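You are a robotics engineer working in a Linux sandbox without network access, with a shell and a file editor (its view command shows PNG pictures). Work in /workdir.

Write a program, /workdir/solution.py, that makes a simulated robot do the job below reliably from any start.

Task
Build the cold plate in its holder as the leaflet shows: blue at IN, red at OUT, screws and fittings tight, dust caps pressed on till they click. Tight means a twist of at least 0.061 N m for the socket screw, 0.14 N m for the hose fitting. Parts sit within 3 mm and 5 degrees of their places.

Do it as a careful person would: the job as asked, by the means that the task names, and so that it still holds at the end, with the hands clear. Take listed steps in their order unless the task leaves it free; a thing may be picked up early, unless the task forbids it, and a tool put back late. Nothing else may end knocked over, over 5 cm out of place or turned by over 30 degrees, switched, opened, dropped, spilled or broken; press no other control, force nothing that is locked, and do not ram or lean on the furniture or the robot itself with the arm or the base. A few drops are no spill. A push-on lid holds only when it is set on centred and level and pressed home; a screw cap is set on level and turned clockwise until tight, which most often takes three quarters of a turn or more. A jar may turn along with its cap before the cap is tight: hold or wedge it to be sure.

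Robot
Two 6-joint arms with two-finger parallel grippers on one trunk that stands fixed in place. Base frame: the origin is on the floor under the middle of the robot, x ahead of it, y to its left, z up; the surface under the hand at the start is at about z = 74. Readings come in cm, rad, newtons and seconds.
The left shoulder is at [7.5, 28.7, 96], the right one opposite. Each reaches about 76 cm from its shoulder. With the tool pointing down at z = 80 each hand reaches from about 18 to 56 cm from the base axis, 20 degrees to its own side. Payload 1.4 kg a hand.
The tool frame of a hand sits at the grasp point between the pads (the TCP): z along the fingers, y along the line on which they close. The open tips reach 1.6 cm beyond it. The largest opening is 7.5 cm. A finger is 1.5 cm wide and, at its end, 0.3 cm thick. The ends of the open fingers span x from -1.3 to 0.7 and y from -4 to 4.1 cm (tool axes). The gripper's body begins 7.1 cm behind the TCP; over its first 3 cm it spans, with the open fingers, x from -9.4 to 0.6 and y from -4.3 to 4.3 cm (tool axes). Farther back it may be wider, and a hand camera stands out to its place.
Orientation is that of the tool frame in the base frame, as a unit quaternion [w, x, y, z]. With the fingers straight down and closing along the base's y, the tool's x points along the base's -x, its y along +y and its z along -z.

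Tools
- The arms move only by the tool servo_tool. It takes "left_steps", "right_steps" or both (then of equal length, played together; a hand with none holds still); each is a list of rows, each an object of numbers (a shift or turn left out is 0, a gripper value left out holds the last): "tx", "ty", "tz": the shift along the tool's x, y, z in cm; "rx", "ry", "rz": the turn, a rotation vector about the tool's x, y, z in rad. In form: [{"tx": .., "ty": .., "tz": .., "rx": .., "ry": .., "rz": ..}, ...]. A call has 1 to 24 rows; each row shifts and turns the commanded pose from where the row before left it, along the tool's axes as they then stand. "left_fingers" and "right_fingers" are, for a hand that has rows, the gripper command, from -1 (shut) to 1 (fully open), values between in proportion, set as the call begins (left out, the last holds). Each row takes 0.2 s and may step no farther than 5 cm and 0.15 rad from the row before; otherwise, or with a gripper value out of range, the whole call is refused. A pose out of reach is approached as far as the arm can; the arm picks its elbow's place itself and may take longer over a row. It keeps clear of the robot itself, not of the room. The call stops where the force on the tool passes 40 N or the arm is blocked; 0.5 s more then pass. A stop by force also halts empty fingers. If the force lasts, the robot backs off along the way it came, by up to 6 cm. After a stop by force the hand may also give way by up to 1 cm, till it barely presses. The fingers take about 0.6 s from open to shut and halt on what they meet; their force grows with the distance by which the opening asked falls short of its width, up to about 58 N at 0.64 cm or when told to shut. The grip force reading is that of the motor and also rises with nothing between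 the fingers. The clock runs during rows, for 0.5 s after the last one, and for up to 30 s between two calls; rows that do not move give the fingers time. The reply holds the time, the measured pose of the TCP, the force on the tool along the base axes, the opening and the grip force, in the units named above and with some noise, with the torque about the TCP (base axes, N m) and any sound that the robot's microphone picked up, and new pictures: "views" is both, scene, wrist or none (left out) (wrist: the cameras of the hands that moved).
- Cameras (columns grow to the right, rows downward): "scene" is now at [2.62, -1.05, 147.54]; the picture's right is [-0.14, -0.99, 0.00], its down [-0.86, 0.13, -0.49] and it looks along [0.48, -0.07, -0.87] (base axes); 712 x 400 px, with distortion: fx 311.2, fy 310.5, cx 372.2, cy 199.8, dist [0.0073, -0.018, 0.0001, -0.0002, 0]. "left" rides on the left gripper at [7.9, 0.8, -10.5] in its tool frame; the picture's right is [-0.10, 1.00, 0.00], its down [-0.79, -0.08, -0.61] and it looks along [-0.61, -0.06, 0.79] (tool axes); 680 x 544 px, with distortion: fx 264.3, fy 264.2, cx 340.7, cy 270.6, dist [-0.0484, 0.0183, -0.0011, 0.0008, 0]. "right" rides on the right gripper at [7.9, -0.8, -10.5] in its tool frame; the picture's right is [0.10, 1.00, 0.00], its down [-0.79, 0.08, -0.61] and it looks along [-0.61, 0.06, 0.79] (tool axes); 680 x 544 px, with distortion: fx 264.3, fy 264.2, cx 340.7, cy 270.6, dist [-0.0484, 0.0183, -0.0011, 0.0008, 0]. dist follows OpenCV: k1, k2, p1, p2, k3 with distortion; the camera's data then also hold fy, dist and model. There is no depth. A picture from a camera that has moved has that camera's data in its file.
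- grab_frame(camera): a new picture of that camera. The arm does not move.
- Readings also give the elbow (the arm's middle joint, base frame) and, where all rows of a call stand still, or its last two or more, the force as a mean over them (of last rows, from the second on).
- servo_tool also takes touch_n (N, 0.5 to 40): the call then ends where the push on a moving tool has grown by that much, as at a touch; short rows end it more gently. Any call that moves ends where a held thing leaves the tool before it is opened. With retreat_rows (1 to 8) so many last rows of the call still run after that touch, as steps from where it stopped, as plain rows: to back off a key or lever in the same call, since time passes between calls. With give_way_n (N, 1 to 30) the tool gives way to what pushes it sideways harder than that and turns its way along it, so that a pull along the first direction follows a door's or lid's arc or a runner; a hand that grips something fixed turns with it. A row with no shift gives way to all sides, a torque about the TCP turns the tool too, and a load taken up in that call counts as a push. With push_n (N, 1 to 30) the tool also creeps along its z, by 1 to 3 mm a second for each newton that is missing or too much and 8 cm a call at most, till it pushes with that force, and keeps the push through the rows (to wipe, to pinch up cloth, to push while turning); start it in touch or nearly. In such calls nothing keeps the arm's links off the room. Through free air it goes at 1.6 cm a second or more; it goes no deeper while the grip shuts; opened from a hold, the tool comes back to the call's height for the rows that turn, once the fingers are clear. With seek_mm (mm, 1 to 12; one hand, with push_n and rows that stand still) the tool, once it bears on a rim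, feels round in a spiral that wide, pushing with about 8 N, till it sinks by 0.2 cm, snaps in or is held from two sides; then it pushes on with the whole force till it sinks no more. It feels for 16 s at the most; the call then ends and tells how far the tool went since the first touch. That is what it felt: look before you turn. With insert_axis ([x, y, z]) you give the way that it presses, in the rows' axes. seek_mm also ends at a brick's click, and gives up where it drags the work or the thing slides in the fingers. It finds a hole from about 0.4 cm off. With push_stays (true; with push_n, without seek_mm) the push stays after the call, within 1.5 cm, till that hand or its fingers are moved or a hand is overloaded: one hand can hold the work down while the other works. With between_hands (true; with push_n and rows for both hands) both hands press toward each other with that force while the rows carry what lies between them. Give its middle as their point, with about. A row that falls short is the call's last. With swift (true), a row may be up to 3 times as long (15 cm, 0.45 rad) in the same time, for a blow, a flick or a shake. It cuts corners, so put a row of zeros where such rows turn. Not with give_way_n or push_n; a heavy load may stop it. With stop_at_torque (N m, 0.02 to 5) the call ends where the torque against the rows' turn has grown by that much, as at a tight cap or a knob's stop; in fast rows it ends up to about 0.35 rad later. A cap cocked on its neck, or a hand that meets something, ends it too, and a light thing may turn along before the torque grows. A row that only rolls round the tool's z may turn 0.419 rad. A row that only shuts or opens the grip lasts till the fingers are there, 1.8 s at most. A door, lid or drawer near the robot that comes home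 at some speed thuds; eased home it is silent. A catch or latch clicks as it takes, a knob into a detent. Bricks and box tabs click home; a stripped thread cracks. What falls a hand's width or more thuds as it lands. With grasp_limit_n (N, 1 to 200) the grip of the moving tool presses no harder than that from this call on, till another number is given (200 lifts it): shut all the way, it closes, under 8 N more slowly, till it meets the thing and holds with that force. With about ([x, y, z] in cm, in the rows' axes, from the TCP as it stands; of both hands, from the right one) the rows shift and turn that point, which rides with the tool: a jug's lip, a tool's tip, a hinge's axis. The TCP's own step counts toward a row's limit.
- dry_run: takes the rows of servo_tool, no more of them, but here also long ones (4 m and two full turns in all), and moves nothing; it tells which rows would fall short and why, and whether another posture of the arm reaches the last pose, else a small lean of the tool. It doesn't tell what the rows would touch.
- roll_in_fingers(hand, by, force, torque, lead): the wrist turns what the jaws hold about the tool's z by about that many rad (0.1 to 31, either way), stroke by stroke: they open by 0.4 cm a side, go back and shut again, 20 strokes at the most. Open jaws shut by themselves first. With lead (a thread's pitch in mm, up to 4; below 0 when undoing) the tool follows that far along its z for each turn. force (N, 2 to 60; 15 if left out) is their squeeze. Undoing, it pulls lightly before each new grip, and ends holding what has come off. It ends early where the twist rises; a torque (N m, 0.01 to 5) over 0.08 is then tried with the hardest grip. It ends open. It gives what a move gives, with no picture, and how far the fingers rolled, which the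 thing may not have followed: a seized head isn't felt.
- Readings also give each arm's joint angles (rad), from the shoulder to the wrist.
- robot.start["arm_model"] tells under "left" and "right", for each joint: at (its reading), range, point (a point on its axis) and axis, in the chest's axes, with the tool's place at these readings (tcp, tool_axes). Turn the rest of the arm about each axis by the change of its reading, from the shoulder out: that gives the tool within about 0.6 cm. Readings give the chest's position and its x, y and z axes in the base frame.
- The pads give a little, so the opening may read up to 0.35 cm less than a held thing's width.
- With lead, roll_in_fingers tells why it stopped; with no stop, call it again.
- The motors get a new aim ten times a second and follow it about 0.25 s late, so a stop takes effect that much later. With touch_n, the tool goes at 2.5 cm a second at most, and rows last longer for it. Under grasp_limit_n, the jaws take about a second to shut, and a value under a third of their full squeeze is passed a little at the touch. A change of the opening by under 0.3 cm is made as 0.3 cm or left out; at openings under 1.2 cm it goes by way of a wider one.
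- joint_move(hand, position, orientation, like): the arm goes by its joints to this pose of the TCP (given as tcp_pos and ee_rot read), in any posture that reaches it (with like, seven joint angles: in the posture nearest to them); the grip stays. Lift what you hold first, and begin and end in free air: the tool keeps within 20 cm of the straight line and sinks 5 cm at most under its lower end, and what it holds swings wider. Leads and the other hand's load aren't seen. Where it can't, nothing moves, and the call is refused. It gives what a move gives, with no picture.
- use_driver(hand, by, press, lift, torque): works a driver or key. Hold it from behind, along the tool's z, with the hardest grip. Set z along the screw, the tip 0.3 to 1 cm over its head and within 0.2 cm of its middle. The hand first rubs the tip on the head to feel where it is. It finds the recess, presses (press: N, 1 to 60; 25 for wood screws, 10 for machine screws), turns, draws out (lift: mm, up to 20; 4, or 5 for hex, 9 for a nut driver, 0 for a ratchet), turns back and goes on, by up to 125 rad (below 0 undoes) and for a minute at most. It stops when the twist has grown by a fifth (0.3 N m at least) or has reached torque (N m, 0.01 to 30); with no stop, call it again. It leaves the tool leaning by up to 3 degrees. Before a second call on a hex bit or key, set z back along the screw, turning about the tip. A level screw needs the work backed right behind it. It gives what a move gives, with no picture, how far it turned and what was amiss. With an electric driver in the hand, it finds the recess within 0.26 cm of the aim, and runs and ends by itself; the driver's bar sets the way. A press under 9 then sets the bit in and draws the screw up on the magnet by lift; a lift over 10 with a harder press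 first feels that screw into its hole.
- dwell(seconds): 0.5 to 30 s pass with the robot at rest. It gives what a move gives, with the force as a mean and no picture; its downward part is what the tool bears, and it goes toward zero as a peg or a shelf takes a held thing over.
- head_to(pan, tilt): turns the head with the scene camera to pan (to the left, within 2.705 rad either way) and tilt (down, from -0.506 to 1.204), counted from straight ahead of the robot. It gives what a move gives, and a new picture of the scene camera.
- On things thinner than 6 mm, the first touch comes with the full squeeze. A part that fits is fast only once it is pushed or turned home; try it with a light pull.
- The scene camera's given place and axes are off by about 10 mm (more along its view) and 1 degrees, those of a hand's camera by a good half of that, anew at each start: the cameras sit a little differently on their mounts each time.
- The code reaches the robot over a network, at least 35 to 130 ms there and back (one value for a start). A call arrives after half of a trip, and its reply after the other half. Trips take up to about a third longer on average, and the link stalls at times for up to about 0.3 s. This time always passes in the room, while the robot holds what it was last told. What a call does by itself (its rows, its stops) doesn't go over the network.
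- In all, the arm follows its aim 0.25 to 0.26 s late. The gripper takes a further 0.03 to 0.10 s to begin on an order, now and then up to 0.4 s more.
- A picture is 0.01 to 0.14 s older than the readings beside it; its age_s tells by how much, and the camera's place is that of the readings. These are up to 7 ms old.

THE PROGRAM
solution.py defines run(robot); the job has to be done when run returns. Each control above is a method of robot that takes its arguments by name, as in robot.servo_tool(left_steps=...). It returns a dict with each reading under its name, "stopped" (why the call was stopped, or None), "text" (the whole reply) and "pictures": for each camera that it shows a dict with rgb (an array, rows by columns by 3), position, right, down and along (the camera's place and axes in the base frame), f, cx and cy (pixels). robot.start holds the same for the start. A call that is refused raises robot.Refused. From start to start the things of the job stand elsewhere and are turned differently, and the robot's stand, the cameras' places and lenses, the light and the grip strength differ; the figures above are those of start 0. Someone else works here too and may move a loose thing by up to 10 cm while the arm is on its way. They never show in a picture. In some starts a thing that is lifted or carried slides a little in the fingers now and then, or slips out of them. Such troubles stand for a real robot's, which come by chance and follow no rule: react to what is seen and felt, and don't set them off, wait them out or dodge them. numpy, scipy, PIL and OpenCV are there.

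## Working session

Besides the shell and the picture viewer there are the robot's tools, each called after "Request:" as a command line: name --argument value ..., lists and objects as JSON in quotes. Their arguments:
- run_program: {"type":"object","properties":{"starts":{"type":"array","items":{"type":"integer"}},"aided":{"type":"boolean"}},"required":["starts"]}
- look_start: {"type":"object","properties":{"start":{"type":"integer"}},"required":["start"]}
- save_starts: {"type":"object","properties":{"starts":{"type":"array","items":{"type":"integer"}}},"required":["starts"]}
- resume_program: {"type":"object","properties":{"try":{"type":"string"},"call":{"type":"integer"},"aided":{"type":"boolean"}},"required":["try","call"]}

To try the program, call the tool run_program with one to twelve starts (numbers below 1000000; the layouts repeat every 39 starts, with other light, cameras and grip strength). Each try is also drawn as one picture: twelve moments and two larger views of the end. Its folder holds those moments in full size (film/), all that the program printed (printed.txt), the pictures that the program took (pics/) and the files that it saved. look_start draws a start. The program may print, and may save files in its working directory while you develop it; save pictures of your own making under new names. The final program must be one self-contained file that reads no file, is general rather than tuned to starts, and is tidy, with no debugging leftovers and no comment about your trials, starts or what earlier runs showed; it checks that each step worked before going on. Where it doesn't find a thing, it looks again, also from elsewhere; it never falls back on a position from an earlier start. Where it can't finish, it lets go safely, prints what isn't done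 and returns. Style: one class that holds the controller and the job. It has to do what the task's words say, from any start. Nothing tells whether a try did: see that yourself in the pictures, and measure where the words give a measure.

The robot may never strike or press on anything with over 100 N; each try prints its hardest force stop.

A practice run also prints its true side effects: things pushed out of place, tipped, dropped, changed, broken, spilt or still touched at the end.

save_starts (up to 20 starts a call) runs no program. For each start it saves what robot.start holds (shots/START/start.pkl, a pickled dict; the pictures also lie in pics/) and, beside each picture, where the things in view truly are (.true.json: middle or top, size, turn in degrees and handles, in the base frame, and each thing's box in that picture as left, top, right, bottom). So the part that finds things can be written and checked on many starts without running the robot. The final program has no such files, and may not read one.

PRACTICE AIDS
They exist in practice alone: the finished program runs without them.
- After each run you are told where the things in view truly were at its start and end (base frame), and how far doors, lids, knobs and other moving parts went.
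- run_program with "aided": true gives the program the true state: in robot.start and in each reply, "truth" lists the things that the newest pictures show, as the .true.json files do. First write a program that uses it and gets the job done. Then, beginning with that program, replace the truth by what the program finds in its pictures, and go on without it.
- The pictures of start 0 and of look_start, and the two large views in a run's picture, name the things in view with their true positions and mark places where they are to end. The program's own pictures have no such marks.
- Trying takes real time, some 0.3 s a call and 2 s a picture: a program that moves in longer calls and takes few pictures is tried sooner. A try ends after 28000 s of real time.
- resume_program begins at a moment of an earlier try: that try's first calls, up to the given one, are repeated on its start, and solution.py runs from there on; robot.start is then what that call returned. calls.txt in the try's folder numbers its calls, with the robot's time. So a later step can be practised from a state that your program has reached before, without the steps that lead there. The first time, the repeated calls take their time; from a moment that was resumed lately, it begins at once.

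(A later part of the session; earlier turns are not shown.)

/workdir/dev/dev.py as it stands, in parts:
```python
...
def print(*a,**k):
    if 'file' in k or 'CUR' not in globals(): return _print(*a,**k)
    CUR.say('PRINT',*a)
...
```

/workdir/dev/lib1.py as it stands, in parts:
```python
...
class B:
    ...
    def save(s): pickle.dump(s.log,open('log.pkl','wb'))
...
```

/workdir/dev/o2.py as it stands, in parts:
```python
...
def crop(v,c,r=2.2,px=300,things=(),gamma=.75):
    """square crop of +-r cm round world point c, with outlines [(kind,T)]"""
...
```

```bash
cd /workdir; cmp solution.py dev/clean_057.py && echo same; ls -d runs/057_* runs/054_start30[7-9] runs/054_start310; ls runs/057_start315 runs/057_start315/film
```

```text
same
runs/054_start307
runs/054_start308
runs/054_start309
runs/054_start310
runs/057_start311
runs/057_start312
runs/057_start313
runs/057_start314
runs/057_start315
runs/057_start316
runs/057_start315:
calls.txt
film
film.png
pics
printed.txt
solution.py

runs/057_start315/film:
00_0s.png
01_45s.png
02_133s.png
03_231s.png
04_370s.png
05_714s.png
06_893s.png
07_1243s.png
08_1531s.png
09_1891s.png
10_2598s.png
11_2852s.png
```

```bash
cd /workdir; python3 -c "
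from PIL import Image
im=Image.open('runs/057_start315/film.png'); print(im.size)
im=Image.open('runs/057_start315/film/11_2852s.png'); print(im.size)
"
```

```text
(1280, 1000)
(640, 400)
```

View /workdir/runs/057_start315/film.png

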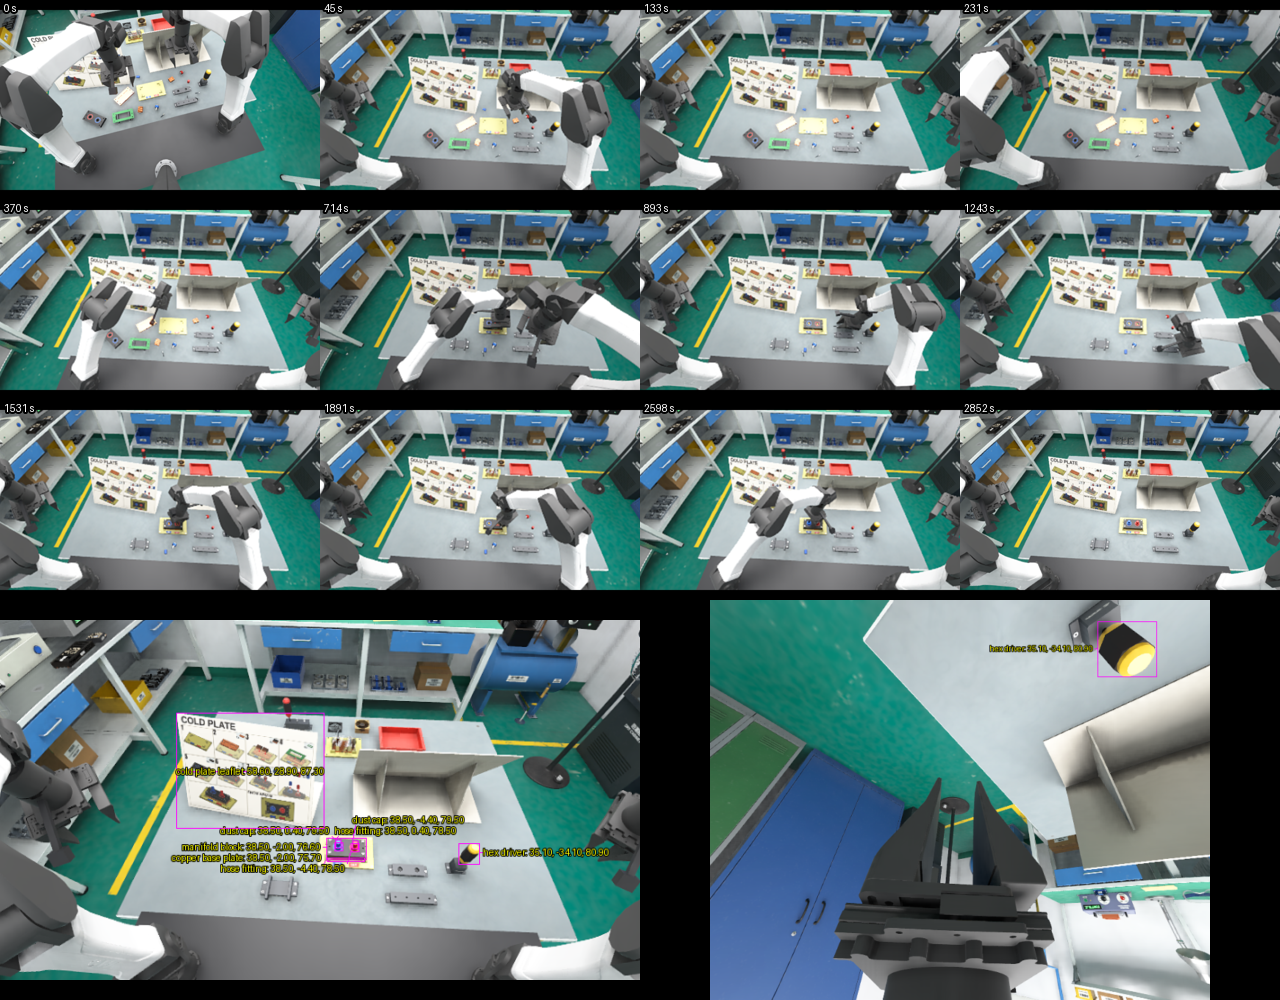

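```bash
cd /workdir; python3 -c "
from PIL import Image, ImageDraw
import glob
runs=['054_start307','054_start308','054_start309','054_start310']+['057_start%d'%i for i in range(311,317)]
W,H=640,330
M=Image.new('RGB',(W*3,H*4))
for i,r in enumerate(runs):
    f=sorted(glob.glob('runs/%s/film/*.png'%r))[-1]
    im=Image.open(f).convert('RGB').crop((160,150,480,315)).resize((W,H),Image.LANCZOS)
    ImageDraw.Draw(im).text((4,4),r,fill=(255,0,0))
    M.paste(im,((i%3)*W,(i//3)*H))
M.save('dev/ends_last10.png')
"
```

```text
(no output)
```

View /workdir/dev/ends_last10.png

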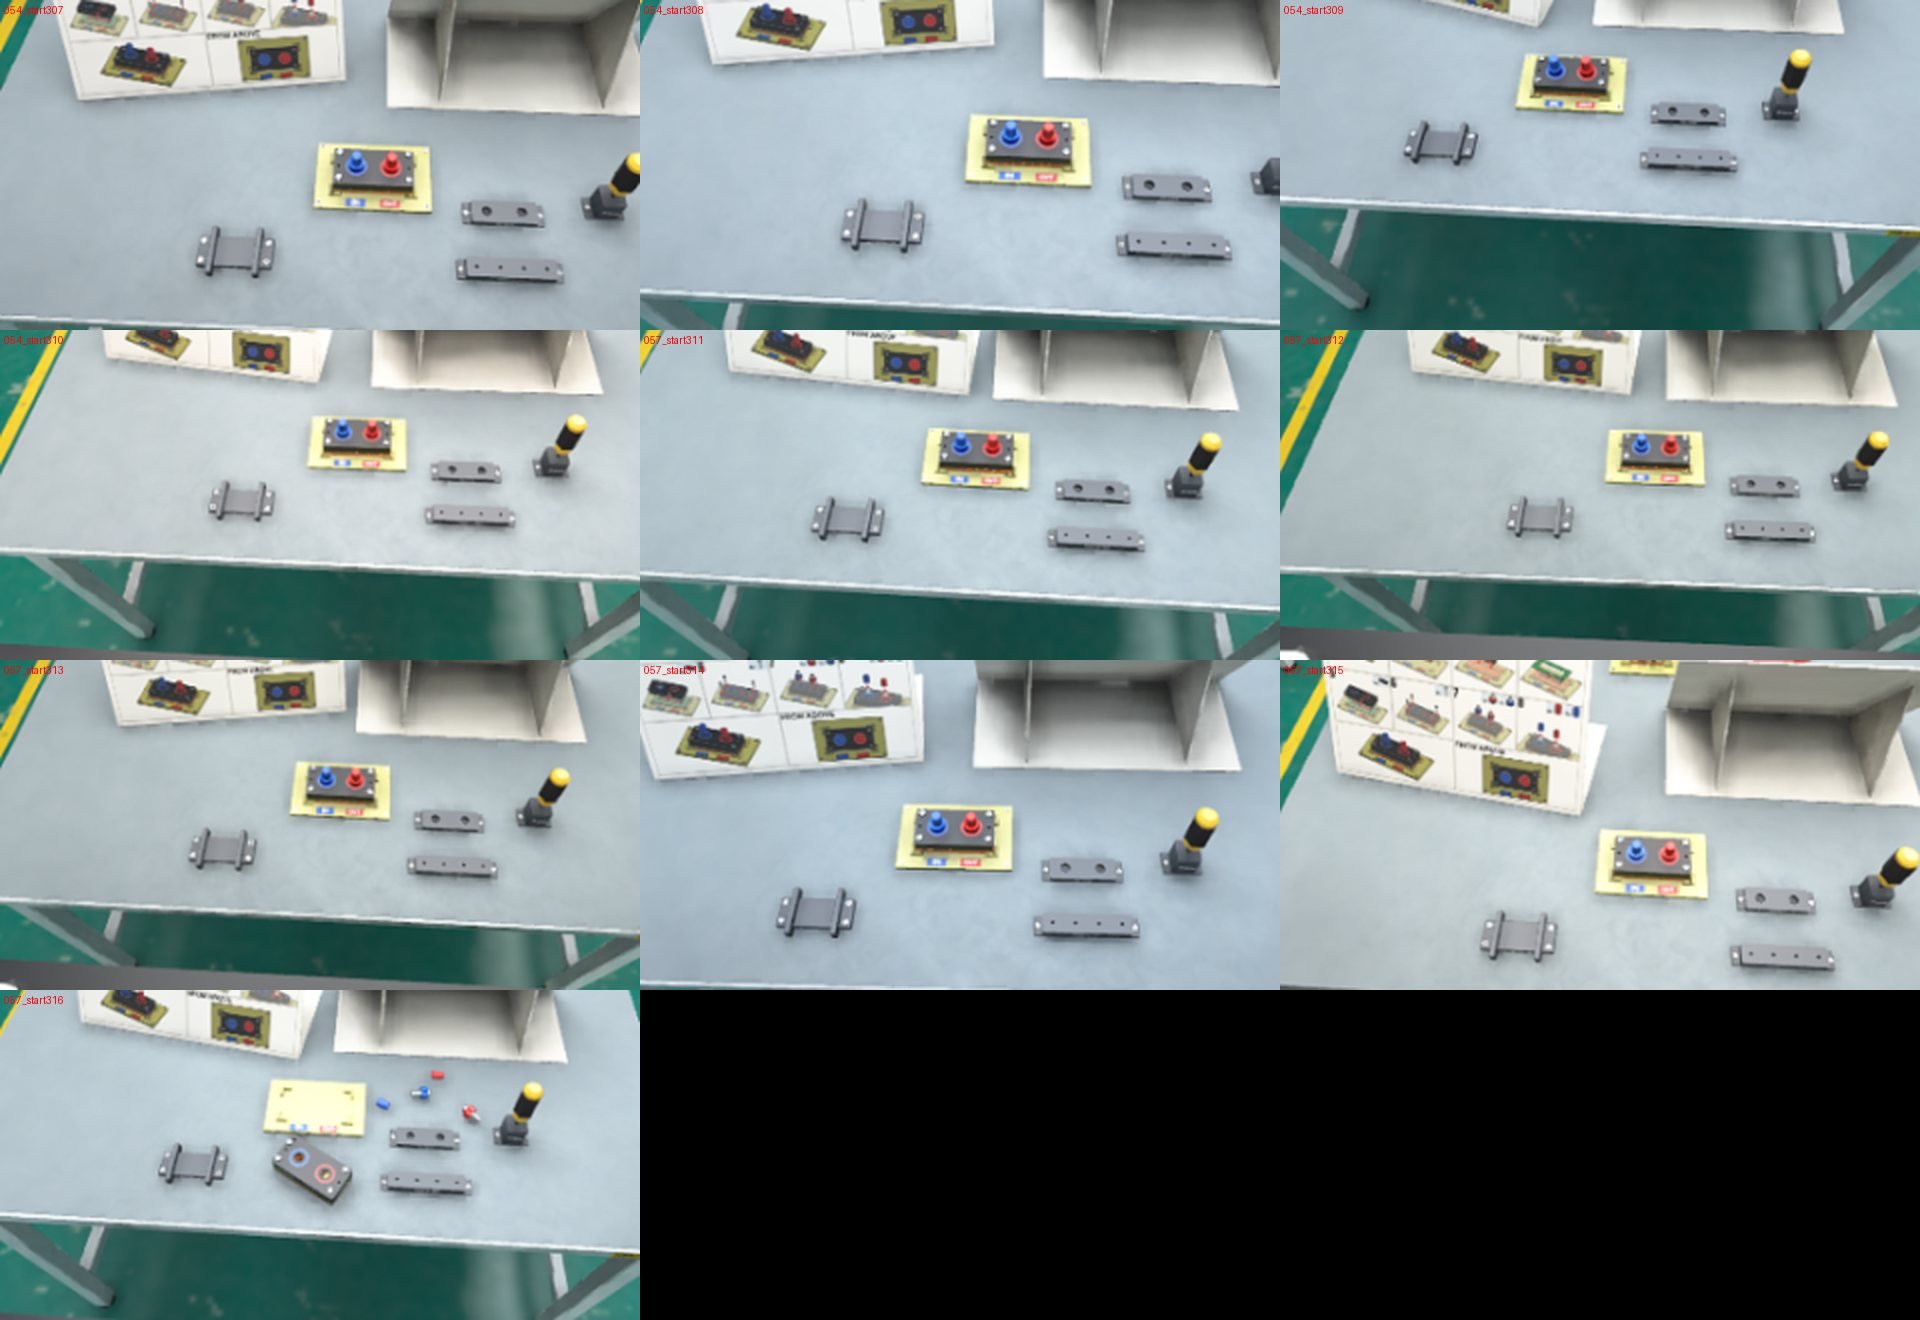

